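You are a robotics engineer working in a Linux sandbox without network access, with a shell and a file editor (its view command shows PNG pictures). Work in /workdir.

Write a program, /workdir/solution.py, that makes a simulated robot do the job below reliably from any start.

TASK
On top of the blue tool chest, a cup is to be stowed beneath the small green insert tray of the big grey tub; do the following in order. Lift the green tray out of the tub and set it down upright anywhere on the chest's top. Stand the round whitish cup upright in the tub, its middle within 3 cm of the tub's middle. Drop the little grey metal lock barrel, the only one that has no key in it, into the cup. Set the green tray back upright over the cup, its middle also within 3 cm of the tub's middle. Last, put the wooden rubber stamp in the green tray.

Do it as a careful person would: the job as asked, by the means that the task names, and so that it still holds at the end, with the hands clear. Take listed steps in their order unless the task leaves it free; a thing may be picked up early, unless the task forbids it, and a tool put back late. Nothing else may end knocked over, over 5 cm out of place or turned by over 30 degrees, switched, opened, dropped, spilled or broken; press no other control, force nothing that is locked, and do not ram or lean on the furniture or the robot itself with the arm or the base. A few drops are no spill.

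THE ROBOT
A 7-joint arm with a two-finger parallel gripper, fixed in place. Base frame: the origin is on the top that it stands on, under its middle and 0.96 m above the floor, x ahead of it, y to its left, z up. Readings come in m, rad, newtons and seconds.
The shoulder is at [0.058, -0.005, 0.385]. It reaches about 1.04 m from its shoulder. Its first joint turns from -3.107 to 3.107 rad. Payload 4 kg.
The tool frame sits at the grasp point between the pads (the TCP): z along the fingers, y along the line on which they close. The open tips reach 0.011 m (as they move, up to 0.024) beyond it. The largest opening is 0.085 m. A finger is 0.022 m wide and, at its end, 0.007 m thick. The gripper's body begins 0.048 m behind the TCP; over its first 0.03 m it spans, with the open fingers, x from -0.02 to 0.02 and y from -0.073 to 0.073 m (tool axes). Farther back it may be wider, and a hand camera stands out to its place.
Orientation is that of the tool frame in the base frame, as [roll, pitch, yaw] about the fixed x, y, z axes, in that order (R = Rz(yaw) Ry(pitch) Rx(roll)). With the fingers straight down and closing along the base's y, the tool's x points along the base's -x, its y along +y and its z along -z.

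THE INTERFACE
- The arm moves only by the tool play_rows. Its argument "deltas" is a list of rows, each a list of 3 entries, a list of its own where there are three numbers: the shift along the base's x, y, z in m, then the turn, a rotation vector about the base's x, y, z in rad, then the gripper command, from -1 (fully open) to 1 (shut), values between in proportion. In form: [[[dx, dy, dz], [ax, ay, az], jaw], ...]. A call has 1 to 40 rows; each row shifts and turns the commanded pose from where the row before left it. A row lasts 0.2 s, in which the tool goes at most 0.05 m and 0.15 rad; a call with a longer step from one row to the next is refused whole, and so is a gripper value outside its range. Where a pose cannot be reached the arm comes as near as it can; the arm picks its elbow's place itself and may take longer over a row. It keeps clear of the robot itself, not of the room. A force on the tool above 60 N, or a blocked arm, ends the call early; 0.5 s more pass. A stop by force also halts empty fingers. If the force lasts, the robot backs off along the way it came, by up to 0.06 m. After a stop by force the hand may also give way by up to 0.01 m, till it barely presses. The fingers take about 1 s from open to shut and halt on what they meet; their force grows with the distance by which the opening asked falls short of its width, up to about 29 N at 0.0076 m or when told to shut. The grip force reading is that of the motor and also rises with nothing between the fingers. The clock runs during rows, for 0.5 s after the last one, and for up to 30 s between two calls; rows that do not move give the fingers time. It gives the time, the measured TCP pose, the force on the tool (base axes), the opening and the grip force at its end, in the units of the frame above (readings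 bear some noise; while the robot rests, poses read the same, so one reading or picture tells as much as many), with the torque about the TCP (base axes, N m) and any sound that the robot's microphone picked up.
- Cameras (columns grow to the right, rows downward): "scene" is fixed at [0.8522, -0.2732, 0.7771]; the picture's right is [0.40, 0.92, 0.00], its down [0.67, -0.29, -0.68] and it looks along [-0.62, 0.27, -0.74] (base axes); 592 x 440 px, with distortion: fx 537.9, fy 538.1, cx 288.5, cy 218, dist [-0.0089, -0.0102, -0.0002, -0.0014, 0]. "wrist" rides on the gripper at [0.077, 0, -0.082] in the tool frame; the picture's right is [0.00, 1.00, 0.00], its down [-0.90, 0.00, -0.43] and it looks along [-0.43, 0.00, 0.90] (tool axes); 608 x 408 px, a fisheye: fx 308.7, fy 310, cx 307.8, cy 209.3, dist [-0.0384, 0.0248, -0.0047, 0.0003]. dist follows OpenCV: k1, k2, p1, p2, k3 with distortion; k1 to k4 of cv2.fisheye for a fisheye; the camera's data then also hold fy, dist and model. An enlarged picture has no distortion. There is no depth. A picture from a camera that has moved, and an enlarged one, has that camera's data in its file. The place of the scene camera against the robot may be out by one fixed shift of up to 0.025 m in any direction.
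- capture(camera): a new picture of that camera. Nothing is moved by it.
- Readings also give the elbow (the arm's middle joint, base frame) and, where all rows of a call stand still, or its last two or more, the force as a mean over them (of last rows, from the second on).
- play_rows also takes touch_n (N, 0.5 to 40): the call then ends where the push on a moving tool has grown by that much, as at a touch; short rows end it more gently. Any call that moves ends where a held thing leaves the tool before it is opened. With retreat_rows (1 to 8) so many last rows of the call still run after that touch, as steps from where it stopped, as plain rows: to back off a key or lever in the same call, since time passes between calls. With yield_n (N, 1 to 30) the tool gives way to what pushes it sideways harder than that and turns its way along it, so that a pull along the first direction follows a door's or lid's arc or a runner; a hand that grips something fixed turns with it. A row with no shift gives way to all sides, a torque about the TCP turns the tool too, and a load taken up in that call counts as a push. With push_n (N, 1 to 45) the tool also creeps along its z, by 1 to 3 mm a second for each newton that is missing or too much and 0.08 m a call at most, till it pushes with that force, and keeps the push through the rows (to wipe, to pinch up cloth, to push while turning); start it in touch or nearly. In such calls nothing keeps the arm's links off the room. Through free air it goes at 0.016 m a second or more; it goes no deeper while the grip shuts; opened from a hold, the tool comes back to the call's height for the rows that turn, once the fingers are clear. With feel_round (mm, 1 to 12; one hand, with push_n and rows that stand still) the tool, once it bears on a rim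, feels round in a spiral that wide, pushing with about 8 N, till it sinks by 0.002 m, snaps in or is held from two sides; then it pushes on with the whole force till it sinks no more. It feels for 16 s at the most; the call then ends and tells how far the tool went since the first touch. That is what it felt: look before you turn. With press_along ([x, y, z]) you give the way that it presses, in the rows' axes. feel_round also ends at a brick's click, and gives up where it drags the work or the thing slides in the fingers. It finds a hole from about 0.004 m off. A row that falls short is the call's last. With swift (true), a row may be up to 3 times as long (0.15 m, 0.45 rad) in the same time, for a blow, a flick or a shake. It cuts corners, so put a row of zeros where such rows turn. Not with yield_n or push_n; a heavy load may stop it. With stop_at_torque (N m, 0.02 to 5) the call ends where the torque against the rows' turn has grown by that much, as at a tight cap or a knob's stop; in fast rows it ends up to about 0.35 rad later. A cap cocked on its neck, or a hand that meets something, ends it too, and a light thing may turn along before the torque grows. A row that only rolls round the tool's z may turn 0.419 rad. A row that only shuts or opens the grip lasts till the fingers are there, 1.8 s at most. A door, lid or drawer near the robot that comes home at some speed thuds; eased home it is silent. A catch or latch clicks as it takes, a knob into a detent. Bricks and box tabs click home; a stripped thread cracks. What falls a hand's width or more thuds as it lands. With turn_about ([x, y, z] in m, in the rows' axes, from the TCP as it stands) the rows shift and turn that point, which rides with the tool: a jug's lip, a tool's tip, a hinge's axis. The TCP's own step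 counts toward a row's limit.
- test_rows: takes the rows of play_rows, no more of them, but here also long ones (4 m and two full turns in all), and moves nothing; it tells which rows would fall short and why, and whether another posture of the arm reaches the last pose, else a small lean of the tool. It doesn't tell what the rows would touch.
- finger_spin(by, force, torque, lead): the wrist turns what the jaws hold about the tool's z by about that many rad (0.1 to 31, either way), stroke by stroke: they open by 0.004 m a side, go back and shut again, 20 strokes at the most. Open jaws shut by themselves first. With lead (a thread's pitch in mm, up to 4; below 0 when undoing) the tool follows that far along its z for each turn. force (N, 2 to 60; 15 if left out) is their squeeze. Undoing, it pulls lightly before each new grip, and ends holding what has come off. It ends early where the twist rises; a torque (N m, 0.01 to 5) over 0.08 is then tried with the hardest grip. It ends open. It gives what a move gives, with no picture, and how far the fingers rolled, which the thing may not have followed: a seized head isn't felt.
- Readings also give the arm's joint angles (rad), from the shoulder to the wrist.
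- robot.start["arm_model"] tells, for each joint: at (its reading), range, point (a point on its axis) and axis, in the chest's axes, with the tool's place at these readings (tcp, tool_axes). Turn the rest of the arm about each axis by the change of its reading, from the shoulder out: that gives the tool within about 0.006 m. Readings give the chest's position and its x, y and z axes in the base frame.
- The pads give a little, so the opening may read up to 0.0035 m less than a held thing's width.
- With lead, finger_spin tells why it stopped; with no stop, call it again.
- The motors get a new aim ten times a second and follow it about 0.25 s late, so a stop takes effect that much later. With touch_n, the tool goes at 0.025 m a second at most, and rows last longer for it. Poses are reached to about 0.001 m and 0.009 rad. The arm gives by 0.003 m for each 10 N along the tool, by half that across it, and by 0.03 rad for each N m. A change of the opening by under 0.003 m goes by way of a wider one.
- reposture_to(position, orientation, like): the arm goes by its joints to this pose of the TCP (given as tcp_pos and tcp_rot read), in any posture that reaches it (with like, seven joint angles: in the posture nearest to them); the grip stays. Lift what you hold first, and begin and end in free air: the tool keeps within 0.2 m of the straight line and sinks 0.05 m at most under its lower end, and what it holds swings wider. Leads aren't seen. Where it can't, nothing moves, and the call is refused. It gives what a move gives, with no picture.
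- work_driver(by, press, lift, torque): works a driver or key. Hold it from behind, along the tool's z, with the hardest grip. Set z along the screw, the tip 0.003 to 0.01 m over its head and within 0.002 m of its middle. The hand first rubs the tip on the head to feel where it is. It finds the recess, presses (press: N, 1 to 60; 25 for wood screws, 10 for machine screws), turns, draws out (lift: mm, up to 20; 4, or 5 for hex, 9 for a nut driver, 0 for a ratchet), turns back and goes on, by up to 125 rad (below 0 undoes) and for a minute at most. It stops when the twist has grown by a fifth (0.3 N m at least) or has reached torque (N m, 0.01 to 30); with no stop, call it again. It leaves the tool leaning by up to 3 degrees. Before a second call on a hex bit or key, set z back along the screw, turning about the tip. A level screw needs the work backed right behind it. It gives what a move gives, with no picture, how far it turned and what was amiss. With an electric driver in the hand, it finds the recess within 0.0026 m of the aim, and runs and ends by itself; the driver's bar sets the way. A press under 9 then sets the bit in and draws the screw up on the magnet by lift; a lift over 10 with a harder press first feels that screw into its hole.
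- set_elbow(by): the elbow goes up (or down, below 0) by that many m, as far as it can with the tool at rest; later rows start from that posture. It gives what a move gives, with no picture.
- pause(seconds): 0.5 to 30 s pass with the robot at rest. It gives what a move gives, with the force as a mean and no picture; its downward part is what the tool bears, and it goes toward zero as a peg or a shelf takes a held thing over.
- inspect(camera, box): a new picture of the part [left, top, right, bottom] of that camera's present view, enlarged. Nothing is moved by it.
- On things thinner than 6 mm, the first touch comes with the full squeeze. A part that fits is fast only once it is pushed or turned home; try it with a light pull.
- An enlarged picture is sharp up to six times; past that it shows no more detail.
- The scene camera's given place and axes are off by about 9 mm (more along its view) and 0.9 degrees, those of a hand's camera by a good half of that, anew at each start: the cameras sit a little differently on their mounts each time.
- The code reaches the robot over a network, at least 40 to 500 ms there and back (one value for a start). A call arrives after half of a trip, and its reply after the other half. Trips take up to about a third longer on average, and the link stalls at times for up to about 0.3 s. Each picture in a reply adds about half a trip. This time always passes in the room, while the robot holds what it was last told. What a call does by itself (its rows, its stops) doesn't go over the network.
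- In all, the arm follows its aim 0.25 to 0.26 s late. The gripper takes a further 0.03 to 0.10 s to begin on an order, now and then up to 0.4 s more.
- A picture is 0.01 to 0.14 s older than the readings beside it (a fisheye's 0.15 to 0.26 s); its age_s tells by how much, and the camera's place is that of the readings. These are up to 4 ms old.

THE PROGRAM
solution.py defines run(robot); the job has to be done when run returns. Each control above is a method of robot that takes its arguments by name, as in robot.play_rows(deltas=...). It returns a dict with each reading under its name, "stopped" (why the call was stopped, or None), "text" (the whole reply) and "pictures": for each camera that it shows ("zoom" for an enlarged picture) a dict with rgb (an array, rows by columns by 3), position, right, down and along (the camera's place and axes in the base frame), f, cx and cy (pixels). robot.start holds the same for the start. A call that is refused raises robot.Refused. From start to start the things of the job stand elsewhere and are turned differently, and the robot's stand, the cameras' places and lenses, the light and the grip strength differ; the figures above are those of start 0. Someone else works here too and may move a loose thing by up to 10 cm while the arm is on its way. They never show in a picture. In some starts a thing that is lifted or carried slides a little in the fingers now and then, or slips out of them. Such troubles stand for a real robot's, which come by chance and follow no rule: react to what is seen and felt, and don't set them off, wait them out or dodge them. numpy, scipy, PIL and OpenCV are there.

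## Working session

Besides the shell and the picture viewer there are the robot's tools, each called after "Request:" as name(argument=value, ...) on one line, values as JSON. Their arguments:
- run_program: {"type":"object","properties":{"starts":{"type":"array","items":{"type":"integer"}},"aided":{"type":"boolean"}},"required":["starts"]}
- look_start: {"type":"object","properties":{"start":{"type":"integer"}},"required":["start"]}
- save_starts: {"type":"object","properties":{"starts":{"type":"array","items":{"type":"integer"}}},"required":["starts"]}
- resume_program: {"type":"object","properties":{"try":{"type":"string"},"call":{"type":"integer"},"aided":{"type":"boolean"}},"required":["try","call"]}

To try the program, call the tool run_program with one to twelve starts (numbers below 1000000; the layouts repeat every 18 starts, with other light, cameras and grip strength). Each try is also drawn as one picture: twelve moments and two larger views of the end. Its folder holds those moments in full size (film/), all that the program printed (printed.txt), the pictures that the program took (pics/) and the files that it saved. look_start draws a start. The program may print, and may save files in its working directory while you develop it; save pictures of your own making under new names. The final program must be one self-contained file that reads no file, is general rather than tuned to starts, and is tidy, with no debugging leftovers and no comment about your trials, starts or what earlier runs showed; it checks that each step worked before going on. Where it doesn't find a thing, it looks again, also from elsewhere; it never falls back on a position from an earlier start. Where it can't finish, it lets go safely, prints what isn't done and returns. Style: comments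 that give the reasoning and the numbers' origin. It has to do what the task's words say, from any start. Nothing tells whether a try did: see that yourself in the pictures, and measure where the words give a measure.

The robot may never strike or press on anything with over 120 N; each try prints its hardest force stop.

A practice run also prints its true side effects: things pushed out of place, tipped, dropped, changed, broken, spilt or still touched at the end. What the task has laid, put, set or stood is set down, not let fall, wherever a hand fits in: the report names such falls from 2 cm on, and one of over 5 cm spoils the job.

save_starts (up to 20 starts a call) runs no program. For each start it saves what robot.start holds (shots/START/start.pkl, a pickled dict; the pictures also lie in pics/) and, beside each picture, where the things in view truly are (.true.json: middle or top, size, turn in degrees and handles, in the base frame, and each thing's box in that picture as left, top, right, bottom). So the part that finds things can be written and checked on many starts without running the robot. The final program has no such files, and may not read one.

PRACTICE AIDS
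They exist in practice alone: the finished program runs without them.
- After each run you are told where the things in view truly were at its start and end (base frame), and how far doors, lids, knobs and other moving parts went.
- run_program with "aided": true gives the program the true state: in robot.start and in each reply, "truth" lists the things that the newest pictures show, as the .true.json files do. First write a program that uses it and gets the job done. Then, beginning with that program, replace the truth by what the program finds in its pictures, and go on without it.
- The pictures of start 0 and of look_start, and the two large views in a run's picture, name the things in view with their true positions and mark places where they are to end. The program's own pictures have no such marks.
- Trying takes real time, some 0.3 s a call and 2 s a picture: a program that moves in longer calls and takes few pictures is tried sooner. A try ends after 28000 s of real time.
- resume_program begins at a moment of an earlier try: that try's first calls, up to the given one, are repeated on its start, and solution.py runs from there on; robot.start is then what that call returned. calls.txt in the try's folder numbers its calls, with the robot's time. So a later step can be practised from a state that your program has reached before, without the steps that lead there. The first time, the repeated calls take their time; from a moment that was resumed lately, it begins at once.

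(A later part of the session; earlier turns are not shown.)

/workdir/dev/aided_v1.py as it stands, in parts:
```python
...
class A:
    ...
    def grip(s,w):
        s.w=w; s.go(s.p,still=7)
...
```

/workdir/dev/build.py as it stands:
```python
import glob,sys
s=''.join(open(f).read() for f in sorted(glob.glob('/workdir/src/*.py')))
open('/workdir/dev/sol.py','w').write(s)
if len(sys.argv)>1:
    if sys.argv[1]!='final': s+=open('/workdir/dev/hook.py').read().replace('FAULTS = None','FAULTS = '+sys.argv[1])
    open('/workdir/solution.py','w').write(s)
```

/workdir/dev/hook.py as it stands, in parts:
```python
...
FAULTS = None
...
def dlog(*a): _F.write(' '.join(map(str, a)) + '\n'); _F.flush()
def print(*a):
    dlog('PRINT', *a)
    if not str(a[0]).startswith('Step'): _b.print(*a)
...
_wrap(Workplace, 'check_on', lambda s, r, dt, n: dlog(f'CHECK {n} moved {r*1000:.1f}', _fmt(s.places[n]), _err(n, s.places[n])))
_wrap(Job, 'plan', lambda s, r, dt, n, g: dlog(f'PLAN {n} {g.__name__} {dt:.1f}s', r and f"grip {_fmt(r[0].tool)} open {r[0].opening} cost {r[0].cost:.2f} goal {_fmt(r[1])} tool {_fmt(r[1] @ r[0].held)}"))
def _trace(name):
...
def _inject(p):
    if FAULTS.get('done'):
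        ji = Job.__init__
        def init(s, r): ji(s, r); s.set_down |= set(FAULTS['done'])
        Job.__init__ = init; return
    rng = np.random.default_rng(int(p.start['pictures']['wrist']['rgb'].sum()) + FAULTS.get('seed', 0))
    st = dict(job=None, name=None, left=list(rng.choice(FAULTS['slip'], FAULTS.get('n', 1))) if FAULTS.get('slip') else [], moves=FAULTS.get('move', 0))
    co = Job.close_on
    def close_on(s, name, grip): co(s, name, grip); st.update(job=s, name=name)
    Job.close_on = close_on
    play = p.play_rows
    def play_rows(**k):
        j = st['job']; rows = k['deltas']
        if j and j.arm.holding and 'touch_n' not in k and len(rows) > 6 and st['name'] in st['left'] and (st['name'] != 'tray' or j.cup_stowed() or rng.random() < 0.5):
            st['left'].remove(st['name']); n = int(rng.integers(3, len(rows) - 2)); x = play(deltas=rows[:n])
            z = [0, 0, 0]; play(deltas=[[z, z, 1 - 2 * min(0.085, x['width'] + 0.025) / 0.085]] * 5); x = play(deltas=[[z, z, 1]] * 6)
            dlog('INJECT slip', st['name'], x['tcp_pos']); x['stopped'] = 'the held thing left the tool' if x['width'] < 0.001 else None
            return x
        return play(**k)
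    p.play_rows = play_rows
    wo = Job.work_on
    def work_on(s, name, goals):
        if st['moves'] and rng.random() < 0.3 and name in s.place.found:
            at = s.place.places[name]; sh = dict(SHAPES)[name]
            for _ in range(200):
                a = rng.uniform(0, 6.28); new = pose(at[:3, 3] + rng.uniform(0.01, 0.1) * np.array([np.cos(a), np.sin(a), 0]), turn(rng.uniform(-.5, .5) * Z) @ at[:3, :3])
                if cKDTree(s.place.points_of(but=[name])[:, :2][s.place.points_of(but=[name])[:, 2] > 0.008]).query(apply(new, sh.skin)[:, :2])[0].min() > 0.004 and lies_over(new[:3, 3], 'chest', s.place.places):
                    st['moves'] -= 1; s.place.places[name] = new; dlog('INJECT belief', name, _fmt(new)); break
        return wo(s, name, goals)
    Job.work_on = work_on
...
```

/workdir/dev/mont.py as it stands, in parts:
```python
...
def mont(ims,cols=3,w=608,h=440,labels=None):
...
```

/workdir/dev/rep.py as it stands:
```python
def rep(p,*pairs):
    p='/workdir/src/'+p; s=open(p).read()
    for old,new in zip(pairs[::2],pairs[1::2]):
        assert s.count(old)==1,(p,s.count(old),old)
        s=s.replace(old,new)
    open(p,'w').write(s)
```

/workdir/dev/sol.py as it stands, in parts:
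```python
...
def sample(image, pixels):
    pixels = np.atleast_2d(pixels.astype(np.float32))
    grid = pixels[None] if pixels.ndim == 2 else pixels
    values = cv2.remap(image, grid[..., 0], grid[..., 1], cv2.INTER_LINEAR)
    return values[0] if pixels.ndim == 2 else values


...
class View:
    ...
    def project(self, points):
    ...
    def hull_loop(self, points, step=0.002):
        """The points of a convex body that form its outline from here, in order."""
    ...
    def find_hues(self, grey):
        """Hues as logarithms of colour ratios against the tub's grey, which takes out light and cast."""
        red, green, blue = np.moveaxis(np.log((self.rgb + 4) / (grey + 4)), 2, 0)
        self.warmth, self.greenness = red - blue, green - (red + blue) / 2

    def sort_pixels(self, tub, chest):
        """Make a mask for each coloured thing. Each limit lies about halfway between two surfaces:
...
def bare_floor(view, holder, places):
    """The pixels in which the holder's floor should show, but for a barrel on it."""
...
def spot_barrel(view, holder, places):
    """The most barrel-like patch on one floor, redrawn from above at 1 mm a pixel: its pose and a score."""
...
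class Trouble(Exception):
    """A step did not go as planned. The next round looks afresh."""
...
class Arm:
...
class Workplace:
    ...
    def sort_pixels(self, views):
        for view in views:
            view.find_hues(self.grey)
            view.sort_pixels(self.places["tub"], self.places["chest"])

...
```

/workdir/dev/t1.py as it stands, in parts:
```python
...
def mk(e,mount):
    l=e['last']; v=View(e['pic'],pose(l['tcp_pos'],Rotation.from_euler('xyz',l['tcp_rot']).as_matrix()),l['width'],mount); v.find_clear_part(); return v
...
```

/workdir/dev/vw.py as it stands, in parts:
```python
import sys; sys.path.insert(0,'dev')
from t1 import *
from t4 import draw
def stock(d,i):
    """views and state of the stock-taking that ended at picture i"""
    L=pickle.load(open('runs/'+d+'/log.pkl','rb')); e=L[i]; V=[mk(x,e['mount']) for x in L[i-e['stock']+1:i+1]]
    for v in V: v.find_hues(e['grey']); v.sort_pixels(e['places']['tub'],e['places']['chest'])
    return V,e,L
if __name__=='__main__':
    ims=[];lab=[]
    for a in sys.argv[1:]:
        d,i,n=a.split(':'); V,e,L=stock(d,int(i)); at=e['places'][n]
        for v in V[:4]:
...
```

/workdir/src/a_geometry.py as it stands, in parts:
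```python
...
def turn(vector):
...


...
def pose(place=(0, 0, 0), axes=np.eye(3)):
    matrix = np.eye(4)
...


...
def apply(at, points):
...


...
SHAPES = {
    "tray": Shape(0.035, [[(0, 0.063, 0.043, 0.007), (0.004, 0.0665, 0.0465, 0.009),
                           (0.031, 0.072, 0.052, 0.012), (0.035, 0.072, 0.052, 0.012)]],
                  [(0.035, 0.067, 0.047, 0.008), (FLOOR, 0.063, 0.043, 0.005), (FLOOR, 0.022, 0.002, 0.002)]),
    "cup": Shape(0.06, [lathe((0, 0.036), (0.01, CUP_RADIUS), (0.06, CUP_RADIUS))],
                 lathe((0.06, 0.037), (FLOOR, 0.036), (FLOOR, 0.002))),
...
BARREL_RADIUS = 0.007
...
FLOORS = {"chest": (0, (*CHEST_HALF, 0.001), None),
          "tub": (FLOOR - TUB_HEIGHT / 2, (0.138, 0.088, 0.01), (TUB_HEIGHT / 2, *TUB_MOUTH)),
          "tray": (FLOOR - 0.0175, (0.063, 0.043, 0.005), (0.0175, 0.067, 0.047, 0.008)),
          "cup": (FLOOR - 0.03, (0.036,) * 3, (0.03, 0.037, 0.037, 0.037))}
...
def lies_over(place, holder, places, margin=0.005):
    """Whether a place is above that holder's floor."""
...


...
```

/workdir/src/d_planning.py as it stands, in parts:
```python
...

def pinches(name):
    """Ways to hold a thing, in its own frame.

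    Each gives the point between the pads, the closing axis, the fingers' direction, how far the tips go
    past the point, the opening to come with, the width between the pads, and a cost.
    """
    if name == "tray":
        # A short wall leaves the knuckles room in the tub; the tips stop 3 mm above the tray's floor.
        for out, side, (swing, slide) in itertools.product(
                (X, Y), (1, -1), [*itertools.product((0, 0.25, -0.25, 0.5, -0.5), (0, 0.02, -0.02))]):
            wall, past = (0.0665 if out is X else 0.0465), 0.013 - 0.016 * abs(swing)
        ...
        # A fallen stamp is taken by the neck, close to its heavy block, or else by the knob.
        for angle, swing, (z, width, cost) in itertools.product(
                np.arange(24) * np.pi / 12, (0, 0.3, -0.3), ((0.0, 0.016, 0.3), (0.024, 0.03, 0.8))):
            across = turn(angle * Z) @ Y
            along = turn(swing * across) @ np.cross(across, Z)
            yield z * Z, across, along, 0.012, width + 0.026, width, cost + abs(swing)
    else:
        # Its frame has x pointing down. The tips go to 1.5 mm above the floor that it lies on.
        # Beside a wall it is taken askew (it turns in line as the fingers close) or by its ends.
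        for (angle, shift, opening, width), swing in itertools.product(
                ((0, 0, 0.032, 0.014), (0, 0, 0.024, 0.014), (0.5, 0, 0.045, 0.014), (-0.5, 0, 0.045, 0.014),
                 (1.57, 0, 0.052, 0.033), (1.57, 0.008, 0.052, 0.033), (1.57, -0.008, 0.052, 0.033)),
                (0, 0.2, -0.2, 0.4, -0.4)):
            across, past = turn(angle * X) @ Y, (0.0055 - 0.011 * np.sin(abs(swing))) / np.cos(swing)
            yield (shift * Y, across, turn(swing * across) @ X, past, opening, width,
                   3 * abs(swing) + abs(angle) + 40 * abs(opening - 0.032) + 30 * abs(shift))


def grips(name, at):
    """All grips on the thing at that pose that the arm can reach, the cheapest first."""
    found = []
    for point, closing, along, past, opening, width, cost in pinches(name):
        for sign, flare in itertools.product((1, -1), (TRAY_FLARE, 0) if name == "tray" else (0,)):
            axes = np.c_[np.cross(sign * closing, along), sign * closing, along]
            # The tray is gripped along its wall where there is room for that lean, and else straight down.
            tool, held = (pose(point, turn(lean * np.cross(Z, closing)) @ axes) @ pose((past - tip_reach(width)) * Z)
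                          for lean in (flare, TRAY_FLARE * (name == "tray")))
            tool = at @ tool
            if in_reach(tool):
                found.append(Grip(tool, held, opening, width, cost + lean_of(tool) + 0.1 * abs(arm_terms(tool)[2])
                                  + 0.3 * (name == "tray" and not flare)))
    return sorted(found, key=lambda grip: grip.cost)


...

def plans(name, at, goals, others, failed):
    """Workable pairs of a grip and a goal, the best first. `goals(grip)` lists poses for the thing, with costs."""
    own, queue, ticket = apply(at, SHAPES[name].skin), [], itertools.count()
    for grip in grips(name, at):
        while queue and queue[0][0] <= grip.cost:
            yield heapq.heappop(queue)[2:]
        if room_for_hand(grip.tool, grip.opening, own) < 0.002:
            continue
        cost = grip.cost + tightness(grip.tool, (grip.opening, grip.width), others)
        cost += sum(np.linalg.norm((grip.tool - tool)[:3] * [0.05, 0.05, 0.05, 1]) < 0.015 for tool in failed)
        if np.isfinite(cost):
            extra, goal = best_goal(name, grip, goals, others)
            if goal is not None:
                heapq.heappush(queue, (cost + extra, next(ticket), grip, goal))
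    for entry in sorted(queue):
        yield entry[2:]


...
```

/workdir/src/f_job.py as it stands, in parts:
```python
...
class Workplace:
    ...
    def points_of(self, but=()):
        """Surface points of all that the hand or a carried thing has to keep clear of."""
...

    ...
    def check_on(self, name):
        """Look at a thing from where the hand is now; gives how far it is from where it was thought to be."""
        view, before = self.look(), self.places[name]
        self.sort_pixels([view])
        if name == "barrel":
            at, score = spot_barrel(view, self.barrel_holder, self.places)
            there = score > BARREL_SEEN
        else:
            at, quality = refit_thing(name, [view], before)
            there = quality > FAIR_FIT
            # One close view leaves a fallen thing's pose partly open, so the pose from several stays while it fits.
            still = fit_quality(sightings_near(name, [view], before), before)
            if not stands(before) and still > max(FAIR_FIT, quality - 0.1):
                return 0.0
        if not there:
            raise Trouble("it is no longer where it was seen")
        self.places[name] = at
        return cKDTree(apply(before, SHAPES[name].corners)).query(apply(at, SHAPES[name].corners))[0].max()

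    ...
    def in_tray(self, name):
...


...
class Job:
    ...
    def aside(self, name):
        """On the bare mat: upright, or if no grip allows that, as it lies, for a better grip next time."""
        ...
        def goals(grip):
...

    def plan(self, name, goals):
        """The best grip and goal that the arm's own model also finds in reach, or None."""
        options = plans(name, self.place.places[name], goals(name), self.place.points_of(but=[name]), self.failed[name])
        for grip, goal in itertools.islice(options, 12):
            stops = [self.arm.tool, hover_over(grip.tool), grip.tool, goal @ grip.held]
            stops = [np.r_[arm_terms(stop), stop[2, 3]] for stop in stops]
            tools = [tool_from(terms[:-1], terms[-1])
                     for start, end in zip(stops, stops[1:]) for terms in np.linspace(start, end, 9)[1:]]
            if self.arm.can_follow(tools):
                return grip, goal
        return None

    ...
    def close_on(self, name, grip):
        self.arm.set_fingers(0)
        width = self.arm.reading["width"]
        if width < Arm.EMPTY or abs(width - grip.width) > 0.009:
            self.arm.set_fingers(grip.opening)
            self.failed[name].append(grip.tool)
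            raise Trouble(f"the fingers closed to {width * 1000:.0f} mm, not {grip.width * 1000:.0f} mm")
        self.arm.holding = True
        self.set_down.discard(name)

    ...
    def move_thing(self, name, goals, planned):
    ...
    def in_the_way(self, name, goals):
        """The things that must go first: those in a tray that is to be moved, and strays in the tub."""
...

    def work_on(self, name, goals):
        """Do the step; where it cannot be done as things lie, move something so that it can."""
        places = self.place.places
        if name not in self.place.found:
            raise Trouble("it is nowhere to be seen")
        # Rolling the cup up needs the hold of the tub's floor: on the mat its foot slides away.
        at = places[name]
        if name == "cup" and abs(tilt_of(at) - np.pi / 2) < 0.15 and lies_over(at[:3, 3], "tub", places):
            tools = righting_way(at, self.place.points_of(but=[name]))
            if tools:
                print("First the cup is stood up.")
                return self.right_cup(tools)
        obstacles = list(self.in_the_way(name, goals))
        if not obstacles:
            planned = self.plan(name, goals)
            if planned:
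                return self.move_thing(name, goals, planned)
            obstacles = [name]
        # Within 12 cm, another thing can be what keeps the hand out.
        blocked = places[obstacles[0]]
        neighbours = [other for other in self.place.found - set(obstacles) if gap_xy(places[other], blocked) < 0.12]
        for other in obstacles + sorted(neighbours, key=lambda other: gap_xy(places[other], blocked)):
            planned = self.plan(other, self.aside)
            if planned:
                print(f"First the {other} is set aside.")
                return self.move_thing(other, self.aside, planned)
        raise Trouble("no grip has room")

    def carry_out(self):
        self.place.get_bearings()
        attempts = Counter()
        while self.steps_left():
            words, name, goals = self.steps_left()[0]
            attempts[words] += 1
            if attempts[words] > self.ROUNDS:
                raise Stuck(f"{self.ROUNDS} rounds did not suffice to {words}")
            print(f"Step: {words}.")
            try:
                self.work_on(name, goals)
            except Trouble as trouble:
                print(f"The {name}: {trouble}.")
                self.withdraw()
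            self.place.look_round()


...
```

Request:
run_program(starts=[23,24,25,26,27,28], aided=true)

```text
start 23: the program ran to its end; ended at 598 s after 220 calls; force stops 0; side effects: none; picture: runs/023_start23/film.png
truly, at the start (base frame, m): parts tray middle [0.395, 0.06, 0.022], turned 180.0 degrees; tool chest top top [0.23, -0.04, 0.0], turned 180.0 degrees; spare pot middle [0.52, -0.118, 0.03], turned -10.0 degrees; key tote top [0.395, 0.06, 0.004], turned -90.0 degrees; torn-seal barrel middle [0.267, -0.221, 0.006], turned 177.0 degrees; rubber stamp middle [0.522, -0.198, 0.039], turned 8.0 degrees; key tote middle [0.395, 0.06, 0.05], turned -90.0 degrees
truly, at the end (base frame, m): parts tray middle [0.374, -0.158, 0.018], turned 1.0 degrees; spare pot middle [0.396, 0.058, 0.034], turned 17.0 degrees; key tote top [0.395, 0.06, 0.004], turned -90.0 degrees; torn-seal barrel middle [0.342, -0.125, 0.01], turned -102.0 degrees; rubber stamp middle [0.522, -0.198, 0.039], turned 8.0 degrees; key tote middle [0.395, 0.06, 0.05], turned -90.0 degrees
truly, parts that move: top tool chest drawer slides from 0 (shut) to 375 (open) mm: 0 at the start, 0 to 0 on the way, 0 at the end; second tool chest drawer slides from 0 (shut) to 375 (open) mm: 0 at the start, 0 to 0 on the way, 0 at the end; third tool chest drawer slides from 0 (shut) to 375 (open) mm: 0 at the start, 0 to 0 on the way, 0 at the end; grease pump slides from 0 (shut) to 22 (open) mm: -0 at the start, -0 to -0 on the way, -0 at the end
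The barrel: it slipped from the fingers.
First the tray is set aside.
First the tray is set aside.
First the tray is set aside.
First the tray is set aside.
First the tray is set aside.
First the tray is set aside.
The barrel: it slipped from the fingers.
First the tray is set aside.
First the tray is set aside.
First the tray is set aside.
First the tray is set aside.
The barrel: it slipped from the fingers.
First the tray is set aside.
Stopped: 10 rounds did not suffice to drop the barrel into the cup. Not done: drop the barrel into the cup; set the tray over the cup; put the stamp in the tray.

start 24: the program ran to its end; ended at 552 s after 202 calls; force stops 0; side effects: none; picture: runs/023_start24/film.png
truly, at the start (base frame, m): parts tray middle [0.395, 0.11, 0.022], turned 180.0 degrees; tool chest top top [0.23, 0.01, 0.0], turned 180.0 degrees; spare pot middle [0.48, -0.06, 0.03], turned 180.0 degrees; key tote top [0.395, 0.11, 0.004], turned -90.0 degrees; torn-seal barrel middle [0.267, -0.171, 0.006], turned 177.0 degrees; rubber stamp middle [0.465, -0.174, 0.039], turned 128.0 degrees; key tote middle [0.395, 0.11, 0.05], turned -90.0 degrees
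truly, at the end (base frame, m): parts tray middle [0.411, -0.072, 0.018], turned -180.0 degrees; tool chest top top [0.23, 0.01, 0.0], turned 180.0 degrees; spare pot middle [0.394, 0.109, 0.034], turned -152.0 degrees; key tote top [0.395, 0.11, 0.004], turned -90.0 degrees; torn-seal barrel middle [0.41, -0.096, 0.01], turned 57.0 degrees; rubber stamp middle [0.465, -0.174, 0.039], turned 128.0 degrees; key tote middle [0.395, 0.11, 0.05], turned -90.0 degrees
truly, parts that move: top tool chest drawer slides from 0 (shut) to 375 (open) mm: 0 at the start, 0 to 0 on the way, 0 at the end; grease pump slides from 0 (shut) to 22 (open) mm: -0 at the start, -0 to -0 on the way, -0 at the end
The barrel: it slipped from the fingers.
First the tray is set aside.
First the tray is set aside.
First the tray is set aside.
First the tray is set aside.
First the tray is set aside.
First the tray is set aside.
First the tray is set aside.
First the tray is set aside.
First the tray is set aside.
Stopped: 10 rounds did not suffice to drop the barrel into the cup. Not done: drop the barrel into the cup; set the tray over the cup; put the stamp in the tray.

start 25: the program ran to its end; ended at 302 s after 112 calls; force stops 0; side effects: none; picture: runs/023_start25/film.png
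truly, at the start (base frame, m): parts tray middle [0.395, 0.06, 0.022], turned 180.0 degrees; tool chest top top [0.23, -0.04, 0.0], turned 180.0 degrees; spare pot middle [0.48, -0.11, 0.03], turned 180.0 degrees; key tote top [0.395, 0.06, 0.004], turned -90.0 degrees; torn-seal barrel middle [0.267, -0.221, 0.006], turned 177.0 degrees; rubber stamp middle [0.513, -0.202, 0.039], turned 59.0 degrees
truly, at the end (base frame, m): parts tray middle [0.395, 0.061, 0.082], turned -179.0 degrees; tool chest top top [0.23, -0.04, 0.0], turned 180.0 degrees; spare pot middle [0.397, 0.059, 0.034], turned -106.0 degrees; rubber stamp middle [0.397, 0.061, 0.107], turned 91.0 degrees; key tote middle [0.395, 0.06, 0.05], turned -90.0 degrees; top tool chest drawer middle [0.23, 0.059, -0.088], slid to 0.0 (shut 0.0, open 0.375)
truly, parts that move: top tool chest drawer slides from 0 (shut) to 375 (open) mm: 0 at the start, 0 to 0 on the way, 0 at the end; second tool chest drawer slides from 0 (shut) to 375 (open) mm: 0 at the start, 0 to 0 on the way, 0 at the end; third tool chest drawer slides from 0 (shut) to 375 (open) mm: 0 at the start, 0 to 0 on the way, 0 at the end; grease pump slides from 0 (shut) to 22 (open) mm: -0 at the start, -0 to -0 on the way, -0 at the end
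The barrel: it slipped from the fingers.
The stamp: it slipped from the fingers.
Done: the cup with the barrel is under the tray, and the stamp is in the tray.

start 26: the program ran to its end; ended at 282 s after 102 calls; force stops 0; side effects: none; picture: runs/023_start26/film.png
truly, at the start (base frame, m): parts tray middle [0.395, 0.01, 0.022], turned 180.0 degrees; tool chest top top [0.23, -0.09, 0.0], turned 180.0 degrees; spare pot middle [0.48, -0.16, 0.03], turned 180.0 degrees; key tote top [0.395, 0.01, 0.004], turned -90.0 degrees; torn-seal barrel middle [0.267, -0.271, 0.006], turned 177.0 degrees; rubber stamp middle [0.53, -0.26, 0.039], turned -60.0 degrees; key tote middle [0.395, 0.01, 0.05], turned -90.0 degrees
truly, at the end (base frame, m): parts tray middle [0.391, 0.01, 0.082], turned -179.0 degrees; tool chest top top [0.23, -0.09, 0.0], turned 180.0 degrees; spare pot middle [0.394, 0.008, 0.034], turned 165.0 degrees; rubber stamp middle [0.396, 0.01, 0.107], turned -25.0 degrees; key tote middle [0.395, 0.01, 0.05], turned -90.0 degrees
truly, parts that move: top tool chest drawer slides from 0 (shut) to 375 (open) mm: 0 at the start, 0 to 0 on the way, 0 at the end; grease pump slides from 0 (shut) to 22 (open) mm: -0 at the start, -0 to -0 on the way, -0 at the end
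The barrel: it slipped from the fingers.
Done: the cup with the barrel is under the tray, and the stamp is in the tray.

start 27: the program ran to its end; ended at 453 s after 159 calls; force stops 0; side effects: none; picture: runs/023_start27/film.png
truly, at the start (base frame, m): parts tray middle [0.395, 0.06, 0.022], turned 180.0 degrees; tool chest top top [0.23, -0.04, 0.0], turned 180.0 degrees; spare pot middle [0.48, -0.11, 0.03], turned 180.0 degrees; key tote top [0.395, 0.06, 0.004], turned -90.0 degrees; torn-seal barrel middle [0.267, -0.221, 0.006], turned 177.0 degrees; rubber stamp middle [0.476, -0.198, 0.039], turned 102.0 degrees
truly, at the end (base frame, m): parts tray middle [0.29, -0.132, 0.018], turned 180.0 degrees; spare pot middle [0.395, 0.059, 0.034], turned -151.0 degrees; key tote top [0.395, 0.06, 0.004], turned -90.0 degrees; torn-seal barrel middle [0.431, -0.196, 0.006], turned 176.0 degrees; rubber stamp middle [0.476, -0.198, 0.039], turned 102.0 degrees; key tote middle [0.395, 0.06, 0.05], turned -90.0 degrees
truly, parts that move: top tool chest drawer slides from 0 (shut) to 375 (open) mm: 0 at the start, 0 to 0 on the way, 0 at the end; second tool chest drawer slides from 0 (shut) to 375 (open) mm: 0 at the start, 0 to 0 on the way, 0 at the end; grease pump slides from 0 (shut) to 22 (open) mm: -0 at the start, -0 to -0 on the way, -0 at the end
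The tray: it is no longer where it was seen.
The barrel: it slipped from the fingers.
The barrel: it has been moved.
The barrel: it has been moved.
The barrel: it has been moved.
The barrel: it has been moved.
The barrel: it has been moved.
The barrel: it has been moved.
The barrel: it has been moved.
The barrel: it is no longer where it was seen.
The barrel: it has been moved.
Stopped: 10 rounds did not suffice to drop the barrel into the cup. Not done: drop the barrel into the cup; set the tray over the cup; put the stamp in the tray.

start 28: the program ran to its end; ended at 304 s after 112 calls; force stops 0; side effects: none; picture: runs/023_start28/film.png
truly, at the start (base frame, m): parts tray middle [0.395, 0.01, 0.022], turned 180.0 degrees; tool chest top top [0.23, -0.09, 0.0], turned 180.0 degrees; spare pot middle [0.492, -0.159, 0.03], turned 97.0 degrees; key tote top [0.395, 0.01, 0.004], turned -90.0 degrees; torn-seal barrel middle [0.267, -0.271, 0.006], turned 177.0 degrees; rubber stamp middle [0.5, -0.26, 0.039], turned 180.0 degrees; key tote middle [0.395, 0.01, 0.05], turned -90.0 degrees
truly, at the end (base frame, m): parts tray middle [0.398, 0.01, 0.082], turned -180.0 degrees; tool chest top top [0.23, -0.09, 0.0], turned 180.0 degrees; spare pot middle [0.396, 0.009, 0.034], turned 98.0 degrees; rubber stamp middle [0.398, 0.007, 0.107], turned -147.0 degrees; key tote middle [0.395, 0.01, 0.05], turned -90.0 degrees
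truly, parts that move: top tool chest drawer slides from 0 (shut) to 375 (open) mm: 0 at the start, 0 to 0 on the way, 0 at the end; grease pump slides from 0 (shut) to 22 (open) mm: -0 at the start, -0 to -0 on the way, -0 at the end
The tray: it slipped from the fingers.
The barrel: it slipped from the fingers.
Done: the cup with the barrel is under the tray, and the stamp is in the tray.
```

```bash
cd /workdir && for r in 23 24 27; do echo == $r; awk '/INJECT/{f=1} f' runs/023_start$r/log.txt | grep "INJECT\|PLAN\|  barrel \|CHECK barrel\|STOCK\|PRINT T\|left the\|  tray " | cut -c1-200 | head -22; done; grep -H "left the tool" runs/023*/log.txt | cut -c1-140
```

```text
== 23
INJECT slip barrel [0.3379, -0.1512, 0.0918]
PRINT The barrel: it slipped from the fingers.
STOCK 2 views 0.3s found ['barrel', 'cup', 'stamp', 'tray'] tray
      tray [0.304, -0.134, 0.018] yaw 1 tilt 0  ERR [3, -4, 0] true tilt 0
      barrel [0.327, -0.156, 0.011] yaw 155 tilt 90  ERR [1, -2, 1] true tilt 88
PLAN barrel into_cup 0.5s None
PLAN barrel aside 0.5s None
PLAN tray aside 1.7s grip [0.371, -0.113, 0.031] yaw -89 tilt 173 open 0.03 cost 0.55 goal [0.43, -0.12, 0.018] yaw 0 tilt 0 tool [0.498, -0.099, 0.031] yaw -90 tilt 173
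STOCK 2 views 0.3s found ['barrel', 'cup', 'stamp', 'tray'] tray
      tray [0.428, -0.119, 0.018] yaw 1 tilt 0  ERR [-2, -3, 0] true tilt 0
      barrel [0.456, -0.142, 0.011] yaw 154 tilt 90  ERR [2, -1, 1] true tilt 88
PLAN barrel into_cup 0.7s None
PLAN barrel aside 0.7s None
PLAN tray aside 0.5s grip [0.36, -0.119, 0.031] yaw -89 tilt 173 open 0.03 cost 0.23 goal [0.32, -0.14, 0.018] yaw -180 tilt 0 tool [0.388, -0.139, 0.031] yaw 90 tilt 173
STOCK 2 views 0.3s found ['barrel', 'cup', 'stamp', 'tray'] tray
      tray [0.322, -0.146, 0.018] yaw -179 tilt 0  ERR [2, -3, 0] true tilt 0
      barrel [0.293, -0.113, 0.011] yaw 154 tilt 90  ERR [-1, -1, 1] true tilt 88
PLAN barrel into_cup 0.5s None
PLAN barrel aside 0.5s None
PLAN tray aside 0.9s grip [0.323, -0.194, 0.031] yaw 1 tilt 173 open 0.03 cost 0.49 goal [0.4, -0.15, 0.018] yaw -90 tilt 0 tool [0.448, -0.15, 0.031] yaw 90 tilt 173
STOCK 2 views 0.2s found ['barrel', 'cup', 'stamp', 'tray'] tray
      tray [0.4, -0.156, 0.018] yaw -89 tilt 0  ERR [0, -3, 0] true tilt 0
== 24
INJECT slip barrel [0.3857, 0.0073, 0.1634]
PRINT The barrel: it slipped from the fingers.
STOCK 2 views 0.2s found ['barrel', 'cup', 'stamp', 'tray'] tray
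      tray [0.363, -0.095, 0.018] yaw -92 tilt 0  ERR [-1, -3, 0] true tilt 0
      barrel [0.339, -0.091, 0.011] yaw 55 tilt 90  ERR [-1, 0, 1] true tilt 88
PLAN barrel into_cup 0.5s None
PLAN barrel aside 0.5s None
PLAN tray aside 1.5s grip [0.361, -0.163, 0.031] yaw -2 tilt 173 open 0.03 cost 0.17 goal [0.45, -0.07, 0.018] yaw 0 tilt 0 tool [0.518, -0.07, 0.031] yaw 90 tilt 173
STOCK 2 views 0.3s found ['barrel', 'cup', 'stamp', 'tray'] tray
      tray [0.448, -0.071, 0.018] yaw 0 tilt 0  ERR [-2, -2, 0] true tilt 0
      barrel [0.449, -0.092, 0.011] yaw 142 tilt 90  ERR [-1, 1, 1] true tilt 88
PLAN barrel into_cup 0.6s None
PLAN barrel aside 0.7s None
PLAN tray aside 0.3s grip [0.516, -0.071, 0.031] yaw -90 tilt 173 open 0.03 cost 0.26 goal [0.32, -0.09, 0.018] yaw 0 tilt 0 tool [0.388, -0.09, 0.031] yaw -90 tilt 173
STOCK 2 views 0.2s found ['barrel', 'cup', 'stamp', 'tray'] tray
      tray [0.321, -0.093, 0.018] yaw 0 tilt 0  ERR [0, -3, 0] true tilt 0
      barrel [0.319, -0.116, 0.011] yaw 145 tilt 90  ERR [-1, -3, 1] true tilt 88
PLAN barrel into_cup 0.4s None
PLAN barrel aside 0.4s None
PLAN tray aside 0.9s grip [0.389, -0.092, 0.031] yaw -90 tilt 173 open 0.03 cost 0.25 goal [0.44, -0.07, 0.017] yaw 0 tilt 0 tool [0.508, -0.07, 0.031] yaw -90 tilt 173
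STOCK 2 views 0.2s found ['barrel', 'cup', 'stamp', 'tray'] tray
      tray [0.437, -0.071, 0.018] yaw 1 tilt 0  ERR [-3, -3, 0] true tilt 0
== 27
INJECT slip barrel [0.2977, -0.1938, 0.094]
PRINT The barrel: it slipped from the fingers.
STOCK 2 views 0.3s found ['barrel', 'cup', 'stamp', 'tray'] chest
      tray [0.291, -0.133, 0.018] yaw -0 tilt 0  ERR [1, -1, 0] true tilt 0
      barrel [0.427, -0.194, 0.007] yaw -178 tilt 90  ERR [-4, 2, 1] true tilt 88
PLAN barrel into_cup 4.0s grip [0.427, -0.194, 0.025] yaw 2 tilt 180 open 0.032 cost 0.05 goal [0.395, 0.061, 0.035] yaw -45 tilt 90 tool [0.395, 0.061, 0.053] yaw 45 tilt 180
CHECK barrel moved 2.8 [0.425, -0.194, 0.007] yaw 176 tilt 90  ERR [-6, 2, 1] true tilt 88
CHECK barrel moved 15.7 [0.413, -0.193, 0.007] yaw 80 tilt 90  ERR [-18, 3, 1] true tilt 88
PRINT The barrel: it has been moved.
STOCK 2 views 0.2s found ['barrel', 'cup', 'stamp', 'tray'] chest
      tray [0.291, -0.133, 0.018] yaw -0 tilt 0  ERR [1, -1, 0] true tilt 0
      barrel [0.427, -0.195, 0.007] yaw -179 tilt 90  ERR [-4, 1, 1] true tilt 88
PLAN barrel into_cup 3.5s grip [0.427, -0.195, 0.025] yaw 1 tilt 180 open 0.032 cost 0.05 goal [0.395, 0.061, 0.035] yaw -45 tilt 90 tool [0.395, 0.061, 0.053] yaw 45 tilt 180
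CHECK barrel moved 3.4 [0.425, -0.194, 0.007] yaw 175 tilt 90  ERR [-6, 2, 1] true tilt 88
CHECK barrel moved 16.8 [0.414, -0.196, 0.007] yaw 102 tilt 90  ERR [-17, 0, 1] true tilt 88
PRINT The barrel: it has been moved.
STOCK 2 views 0.3s found ['barrel', 'cup', 'stamp', 'tray'] chest
      tray [0.291, -0.133, 0.018] yaw -0 tilt 0  ERR [1, -1, 0] true tilt 0
      barrel [0.427, -0.196, 0.007] yaw -179 tilt 90  ERR [-4, 0, 1] true tilt 88
PLAN barrel into_cup 3.8s grip [0.427, -0.196, 0.025] yaw 1 tilt 180 open 0.032 cost 0.05 goal [0.395, 0.061, 0.035] yaw -45 tilt 90 tool [0.395, 0.061, 0.053] yaw 45 tilt 180
CHECK barrel moved 3.8 [0.426, -0.194, 0.007] yaw 177 tilt 90  ERR [-5, 2, 1] true tilt 88
CHECK barrel moved 16.2 [0.415, -0.195, 0.007] yaw 95 tilt 90  ERR [-16, 1, 1] true tilt 88
runs/023_start23/log.txt:  [137] t388.1 rows 11 tcp [0.3813, -0.1582, 0.0786] [3.094, 0.003, -1.557] w 0.0 F [0.9, 0.2, 1.3] stopped in row 
runs/023_start23/log.txt:  [199] t544.5 rows 26 tcp [0.3055, -0.2178, 0.0911] [3.129, 0.017, 0.237] w 0.0001 F [-0.3, 0.0, 0.5] stopped in r
runs/023_start25/log.txt:  [92] t252.3 rows 20 tcp [0.5069, -0.134, 0.1508] [3.135, -0.007, 1.138] w 0.0001 F [1.2, 1.6, 1.7] stopped in row
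runs/023_start28/log.txt:  [17] t52.0 rows 31 T tcp [0.3788, -0.1797, 0.0745] [-3.032, 0.0, 1.575] w 0.0 F [0.1, 0.6, -0.4] stopped in row 1
```

View /workdir/runs/023_start24/film.png

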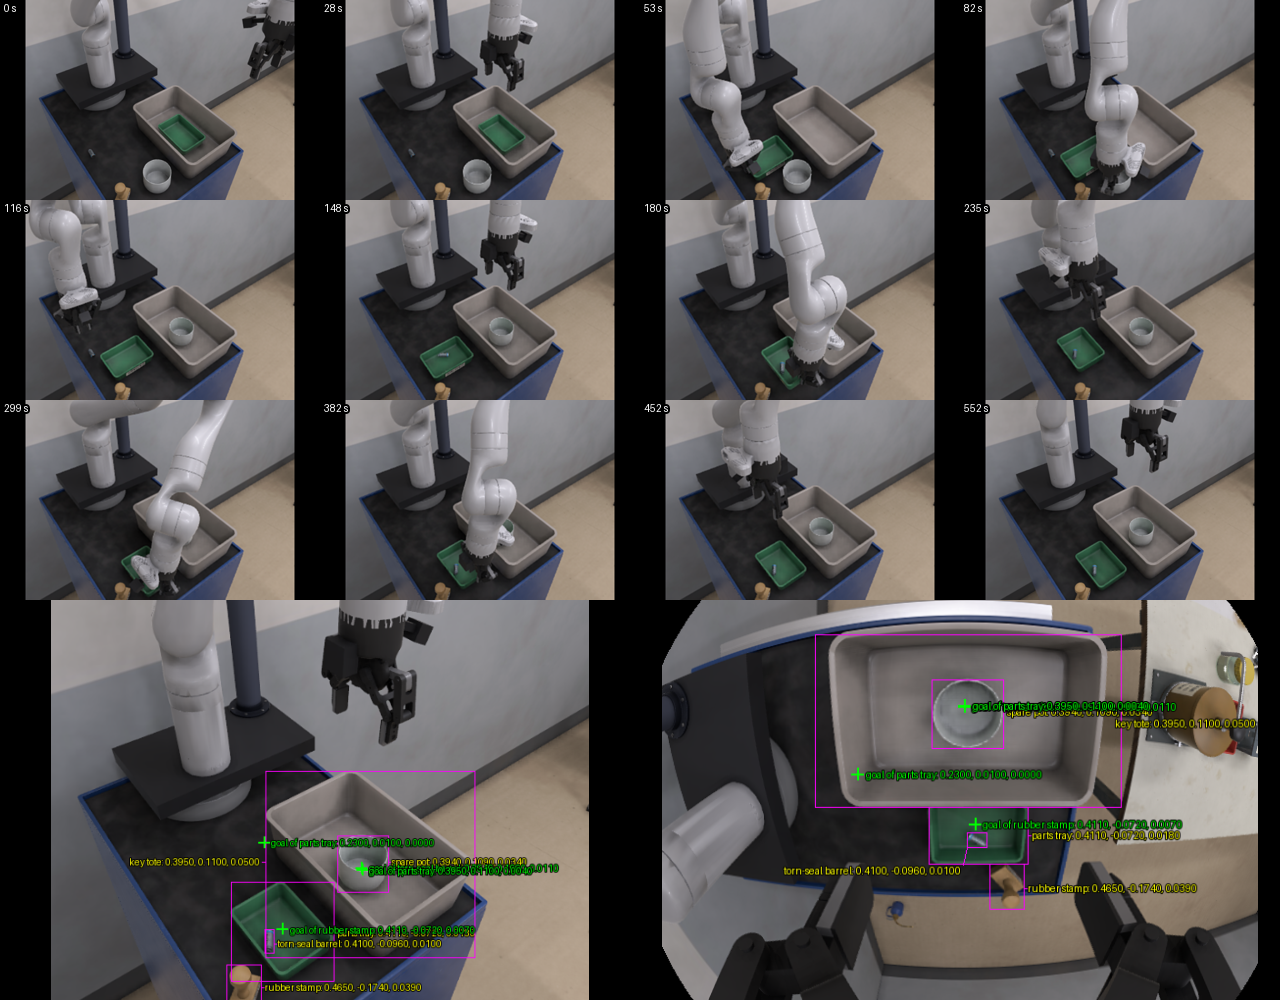

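```bash
cd /workdir && grep -B3 "CHECK barrel moved 15.7" runs/023_start27/log.txt | cut -c1-160; cat > dev/bar.py <<'E'
import sys; sys.path.insert(0,'dev')
from vw import *
ims=[];lab=[]
for a in sys.argv[1:]:
    d,i=a.split(':'); i=int(i); L=pickle.load(open('runs/'+d+'/log.pkl','rb'))
    e=[x for x in L[:i] if 'stock' in x][-1]
    nxt=[(k,x) for k,x in enumerate(L) if k>=i and 'stock' in x]
    if nxt and nxt[0][0]-nxt[0][1]['stock']<i: e=nxt[0][1]
    v=mk(L[i],e['mount']); v.find_hues(e['grey']); P=e['places']; v.sort_pixels(P['tub'],P['chest'])
    T=[t for x in L[max(0,i-3):i+1] for t in x['truth'] if t['name']=='torn-seal barrel']
    c=np.array(T[-1]['centre']) if T else P['barrel'][:3,3]
    h=[n for n in ('cup','tray','tub','chest') if lies_over(c,n,P)][0]
    at,q=spot_barrel(v,h,P); im=L[i]['pic']['rgb'].copy(); b=bare_floor(v,h,P)
    im[b^cv2.erode(b.astype(np.uint8),np.ones((3,3))).astype(bool)]=(255,0,0)
    x,y=v.project(c).astype(int); x=np.clip(x,70,538); y=np.clip(y,60,348)
    im=cv2.resize(im[y-60:y+60,x-70:x+70],None,fx=3,fy=3,interpolation=cv2.INTER_CUBIC)
    if at is not None: cv2.polylines(im,[((v.project(v.hull_loop(apply(at,SHAPES['barrel'].corners)))-[x-70,y-60]+0.33)*3).astype(np.int32)],True,(255,255,0))
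    ims.append(im[...,::-1]); lab.append(f"{a} {h} {q:.2f}")
cv2.imwrite('/tmp/m.png',mont(ims,4,420,360,lab))
E
n=$(grep -B3 "CHECK barrel moved 15.7" runs/023_start27/log.txt | grep picture | awk '{print $3}'); python3 dev/bar.py 023_start27:$((n-3)) 023_start27:$((n-2)) 023_start27:$((n-1)) 023_start27:$n
```

```text
  [69] t198.8 rows 28 T tcp [0.4276, -0.1934, 0.0473] [-3.138, 0.002, 0.023] w 0.0318 F [-0.1, -0.3, -0.9]  
  [70] picture 21
    spot_barrel chest q 0.37
CHECK barrel moved 15.7 [0.413, -0.193, 0.007] yaw 80 tilt 90  ERR [-18, 3, 1] true tilt 88
```

View /tmp/m.png

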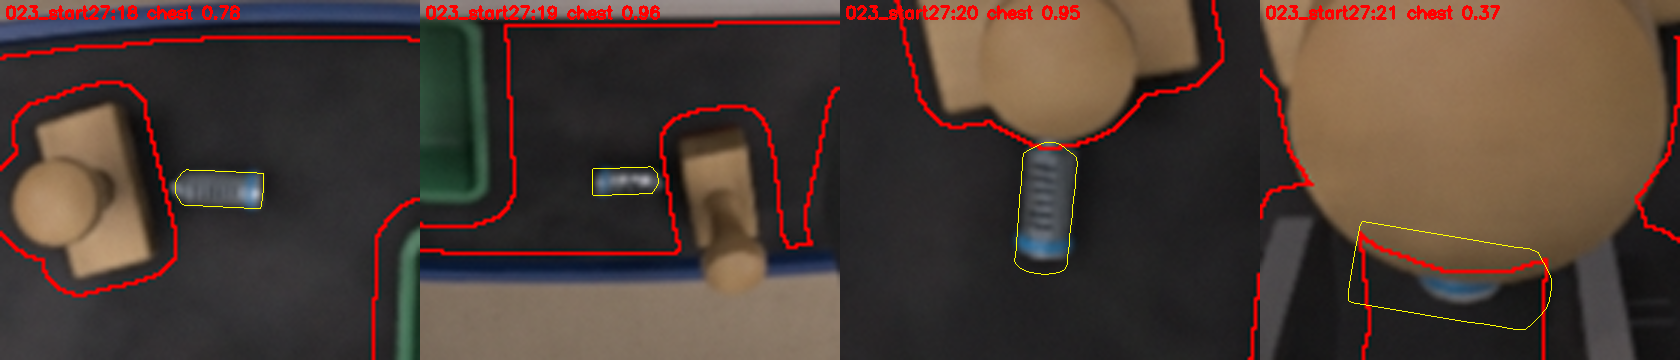

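```bash
cd /workdir && python3 - <<'E'
import sys; sys.path.insert(0,'/workdir/dev')
from rep import rep
s=open('src/d_planning.py').read()
old=s[s.index("        # Beside a wall it is taken askew"):s.index("\n\ndef grips(name")]
rep('d_planning.py',old,
'''        # Beside a wall the fingers close along that wall, however the barrel lies, and keep off it sideways.
        for angle, slack, slide, swing in itertools.product(
                np.arange(-3, 5) * np.pi / 8, (0.018, 0.009), (0, 0.007, -0.007), (0, 0.2, -0.2, 0.4, -0.4)):
            across, past = turn(angle * X) @ Y, (0.0055 - 0.011 * np.sin(abs(swing))) / np.cos(swing)
            width = 0.014 * np.cos(angle) + 0.033 * abs(np.sin(angle))
            yield (slide * np.cross(X, across), across, turn(swing * across) @ X, past, width + slack, width,
                   3 * abs(swing) + 2 * abs(angle) + 40 * (0.018 - slack + abs(slide)))
''')
s=open('src/f_job.py').read()
rep('f_job.py',
'''        if name == "barrel":
            at, score = spot_barrel(view, self.barrel_holder, self.places)
''','''        if name == "barrel":
            bare = bare_floor(view, self.barrel_holder, self.places).astype(np.float32)
            if sample(bare, view.project(apply(before, SHAPES[name].skin))).mean() < 0.85:
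                return 0.0  # hidden from here; the closing fingers will tell
            at, score = spot_barrel(view, self.barrel_holder, self.places)
''',
'''    def plan(self, name, goals):
        """The best grip and goal that the arm's own model also finds in reach, or None."""
        options = plans(name, self.place.places[name], goals(name), self.place.points_of(but=[name]), self.failed[name])
''','''    def plan(self, name, goals, without=None):
        """The best grip and goal that the arm's own model also finds in reach, or None."""
        others = self.place.points_of(but=[name, without])
        options = plans(name, self.place.places[name], goals(name), others, self.failed[name])
''',
'''        if width < Arm.EMPTY or abs(width - grip.width) > 0.009:
''','''        least = 2 * BARREL_RADIUS if name == "barrel" else grip.width  # taken askew, it may turn in line
        if not max(Arm.EMPTY, least - 0.009) < width < grip.width + 0.009:
''',
s[s.index("        obstacles = list(self.in_the_way(name, goals))"):s.index("    def carry_out")],
'''        first = next(self.in_the_way(name, goals), None)
        for thing, aim in [(first, self.aside)] if first else [(name, goals), (name, self.aside)]:
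            planned = self.plan(thing, aim)
            if not planned:
                thing, aim, planned = self.make_room(thing, aim)
            if planned:
                if aim != goals or thing != name:
                    print(f"First the {thing} is set aside.")
                return self.move_thing(thing, aim, planned)
        raise Trouble("no grip has room")

    def make_room(self, name, goals):
        """A neighbour without which there would be a grip, where it is to go, and the plan for that."""
        for other in sorted(self.place.found - {name, "barrel"}):
            if not (other == "tray" and self.place.in_tray(name)) and self.plan(name, goals, without=other):
                return other, self.aside, self.plan(other, self.aside)
        return name, goals, None

''')
E
sed -n '/def in_the_way/,/def carry_out/p' src/f_job.py
```

```text
    def in_the_way(self, name, goals):
        """The things that must go first: those in a tray that is to be moved, and strays in the tub."""
        places = self.place.places
        for other in sorted(self.place.found - {name} - ({"barrel"} if self.barrel_in_cup() else set())):
            stray = other != "cup" and lies_over(places[other][:3, 3], "tub", places)
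            if (name == "tray" and self.place.in_tray(other)) or (stray and goals in (self.into_tub, self.onto_cup)):
                yield other

    def work_on(self, name, goals):
        """Do the step; where it cannot be done as things lie, move something so that it can."""
        places = self.place.places
        if name not in self.place.found:
            raise Trouble("it is nowhere to be seen")
        # Rolling the cup up needs the hold of the tub's floor: on the mat its foot slides away.
        at = places[name]
        if name == "cup" and abs(tilt_of(at) - np.pi / 2) < 0.15 and lies_over(at[:3, 3], "tub", places):
            tools = righting_way(at, self.place.points_of(but=[name]))
            if tools:
                print("First the cup is stood up.")
                return self.right_cup(tools)
        first = next(self.in_the_way(name, goals), None)
        for thing, aim in [(first, self.aside)] if first else [(name, goals), (name, self.aside)]:
            planned = self.plan(thing, aim)
            if not planned:
                thing, aim, planned = self.make_room(thing, aim)
            if planned:
                if aim != goals or thing != name:
                    print(f"First the {thing} is set aside.")
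                return self.move_thing(thing, aim, planned)
        raise Trouble("no grip has room")

    def make_room(self, name, goals):
        """A neighbour without which there would be a grip, where it is to go, and the plan for that."""
        for other in sorted(self.place.found - {name, "barrel"}):
            if not (other == "tray" and self.place.in_tray(name)) and self.plan(name, goals, without=other):
                return other, self.aside, self.plan(other, self.aside)
        return name, goals, None

    def carry_out(self):
```

```bash
cd /workdir && python3 - <<'E'
import sys; sys.path.insert(0,'/workdir/dev')
from rep import rep
s=open('src/f_job.py').read()
rep('f_job.py',s[s.index("        first = next(self.in_the_way"):s.index("    def carry_out")],
'''        first = next(self.in_the_way(name, goals), name)
        planned = self.plan(name, goals) if first == name else None
        if planned:
            return self.move_thing(name, goals, planned)
        for thing in itertools.chain([first], self.crowding(first)):
            planned = self.plan(thing, self.aside)
            if planned:
                print(f"First the {thing} is set aside.")
                return self.move_thing(thing, self.aside, planned)
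        raise Trouble("no grip has room")

    def crowding(self, name):
        """The neighbours without which there would be a grip on the thing."""
        for other in sorted(self.place.found - {name, "barrel"}):
            if not (other == "tray" and self.place.in_tray(name)) and self.plan(name, self.aside, without=other):
                yield other

''')
s=open('dev/hook.py').read()
s=s.replace("lambda s, r, dt, n, g: dlog(f'PLAN","lambda s, r, dt, n, g, *a: dlog(f'PLAN")
s=s.replace("    rng = np.random","    Job.ROUNDS = FAULTS.get('rounds', Job.ROUNDS)\n    rng = np.random")
open('dev/hook.py','w').write(s)
E
python3 dev/build.py; cat > dev/p4.py <<'E'
import sys; sys.path.insert(0,'dev')
from vw import *
L=pickle.load(open('runs/023_start24/log.pkl','rb')); e=[x for x in L if 'stock' in x][3]
class R: start=e['last']
j=Job(R); j.arm.can_follow=lambda t:True; P=j.place.places=dict(e['places']); j.place.found=set(e['found'])
rng=np.random.default_rng(0)
for holder in ('tray','tub','chest'):
  res=[]; t0=time.time()
  while len(res)<25:
    h,(hx,hy,c),_=FLOORS[holder]
    p=apply(P[holder],np.array([rng.uniform(-hx,hx),rng.uniform(-hy,hy),h+0.007]))
    at=pose(p,turn(rng.uniform(0,6.3)*Z)@turn(np.pi/2*Y)); sk=apply(at,SHAPES['barrel'].skin)
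    o=j.place.points_of(but=['barrel']); o=o[o[:,2]>p[2]-0.003]
    d=cKDTree(o).query(sk)[0].min()
    if not 0.002<d<0.012 or p[0]<0.24: continue
    if holder!='tub' and lies_over(p,'tub',P) or any(lies_over(p,n,P) for n in ('cup','tray') if n!=holder): continue
    P['barrel']=at; r=j.plan('barrel',j.into_cup); k='cup'
    if not r: r=j.plan('barrel',j.aside); k='aside' if r else 'none'
    res.append(k)
    if not r: 
        l=np.linalg.inv(P[holder])@at; print('  ',holder,np.round(l[:2,3],3),int(np.degrees(np.arctan2(l[1,2],l[0,2]))),'d %.3f'%d)
  print(holder,Counter(res),'%.1fs each'%((time.time()-t0)/25),flush=True)
E
OMP_NUM_THREADS=1 timeout 570 python3 dev/p4.py
```

```text
   tray [-0.05   0.011] 66 d 0.003
   tray [ 0.045 -0.022] 142 d 0.004
   tray [-0.041 -0.01 ] 114 d 0.010
   tray [0.026 0.025] 20 d 0.007
   tray [-0.049 -0.008] 91 d 0.008
   tray [0.05  0.007] 106 d 0.004
   tray [-0.034  0.021] -35 d 0.009
tray Counter({'cup': 14, 'none': 7, 'aside': 4}) 8.0s each
   tub [0.114 0.057] 64 d 0.011
   tub [ 0.069 -0.073] 153 d 0.004
   tub [0.047 0.046] 39 d 0.009
   tub [ 0.12 -0.02] 59 d 0.004
   tub [0.104 0.069] 17 d 0.008
   tub [-0.119  0.048] -63 d 0.007
   tub [ 0.042 -0.044] -22 d 0.005
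   tub [-0.017  0.048] -179 d 0.002
   tub [-0.104 -0.075] -167 d 0.004
   tub [-0.04  -0.049] 101 d 0.008
   tub [-0.115 -0.031] -25 d 0.008
   tub [-0.008  0.07 ] 165 d 0.008
   tub [-0.019 -0.064] -120 d 0.007
   tub [-0.062  0.077] 9 d 0.002
   tub [-0.008  0.057] 62 d 0.003
   tub [0.097 0.068] 27 d 0.006
tub Counter({'none': 16, 'cup': 6, 'aside': 3}) 10.0s each
```

```bash
cd /workdir && python3 - <<'E'
import sys; sys.path.insert(0,'/workdir/dev')
from rep import rep
s=open('src/d_planning.py').read()
old=s[s.index("        for angle, slack, slide, swing in itertools.product("):s.index("\n\ndef grips(name")]
rep('d_planning.py',old,
'''        for across, slack, slide, swing in itertools.product(
                (Y, *walls), (0.018, 0.012, 0.007), (0, 0.005, -0.005, 0.01, -0.01), (0, 0.2, -0.2, 0.4, -0.4)):
            width, past = np.abs(across) @ [0, 0.014, 0.033], (0.0055 - 0.011 * np.sin(abs(swing))) / np.cos(swing)
            yield (slide * np.cross(X, across), across, turn(swing * across) @ X, past, width + slack, width,
                   3 * abs(swing) + 0.2 * (across is not Y) + 2 * abs(across[2]) + 60 * (0.018 - slack + abs(slide)))
''',
'''def pinches(name):
    """Ways to hold a thing, in its own frame.
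''','''def pinches(name, walls):
    """Ways to hold a thing, in its own frame, in which `walls` are the two directions of the walls round it.
''',
'def grips(name, at):','def grips(name, at, holder):',
'in pinches(name):','in pinches(name, holder[:3, :2].T @ at[:3, :3]):',
'''def plans(name, at, goals, others, failed):''','''def plans(name, at, holder, goals, others, failed):''',
'in grips(name, at):','in grips(name, at, holder):')
rep('f_job.py',
'''        others = self.place.points_of(but=[name, without])
        options = plans(name, self.place.places[name], goals(name), others, self.failed[name])
''','''        places, others = self.place.places, self.place.points_of(but=[name, without])
        holder = places["tray" if self.place.in_tray(name) else "tub"]
        options = plans(name, places[name], holder, goals(name), others, self.failed[name])
''')
E
python3 dev/build.py; sed -i "s/for holder in ('tray','tub','chest')/for holder in ('tray','tub')/; s/P\['barrel'\]=at; r=/P['barrel']=at; j.place.found.add('barrel'); r=/" dev/p4.py; sed -i "s/^    res.append(k)/    if not r and holder=='tub' and j.plan('barrel',j.aside,without='cup'): r=k='movecup'\n    res.append(k)/" dev/p4.py; OMP_NUM_THREADS=1 timeout 575 python3 dev/p4.py
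```

```text
   tray [-0.05   0.011] 66 d 0.003
   tray [-0.041 -0.01 ] 114 d 0.010
   tray [0.026 0.025] 20 d 0.007
   tray [-0.049 -0.008] 91 d 0.008
   tray [0.05  0.007] 106 d 0.004
tray Counter({'cup': 16, 'none': 5, 'aside': 4}) 10.8s each
```

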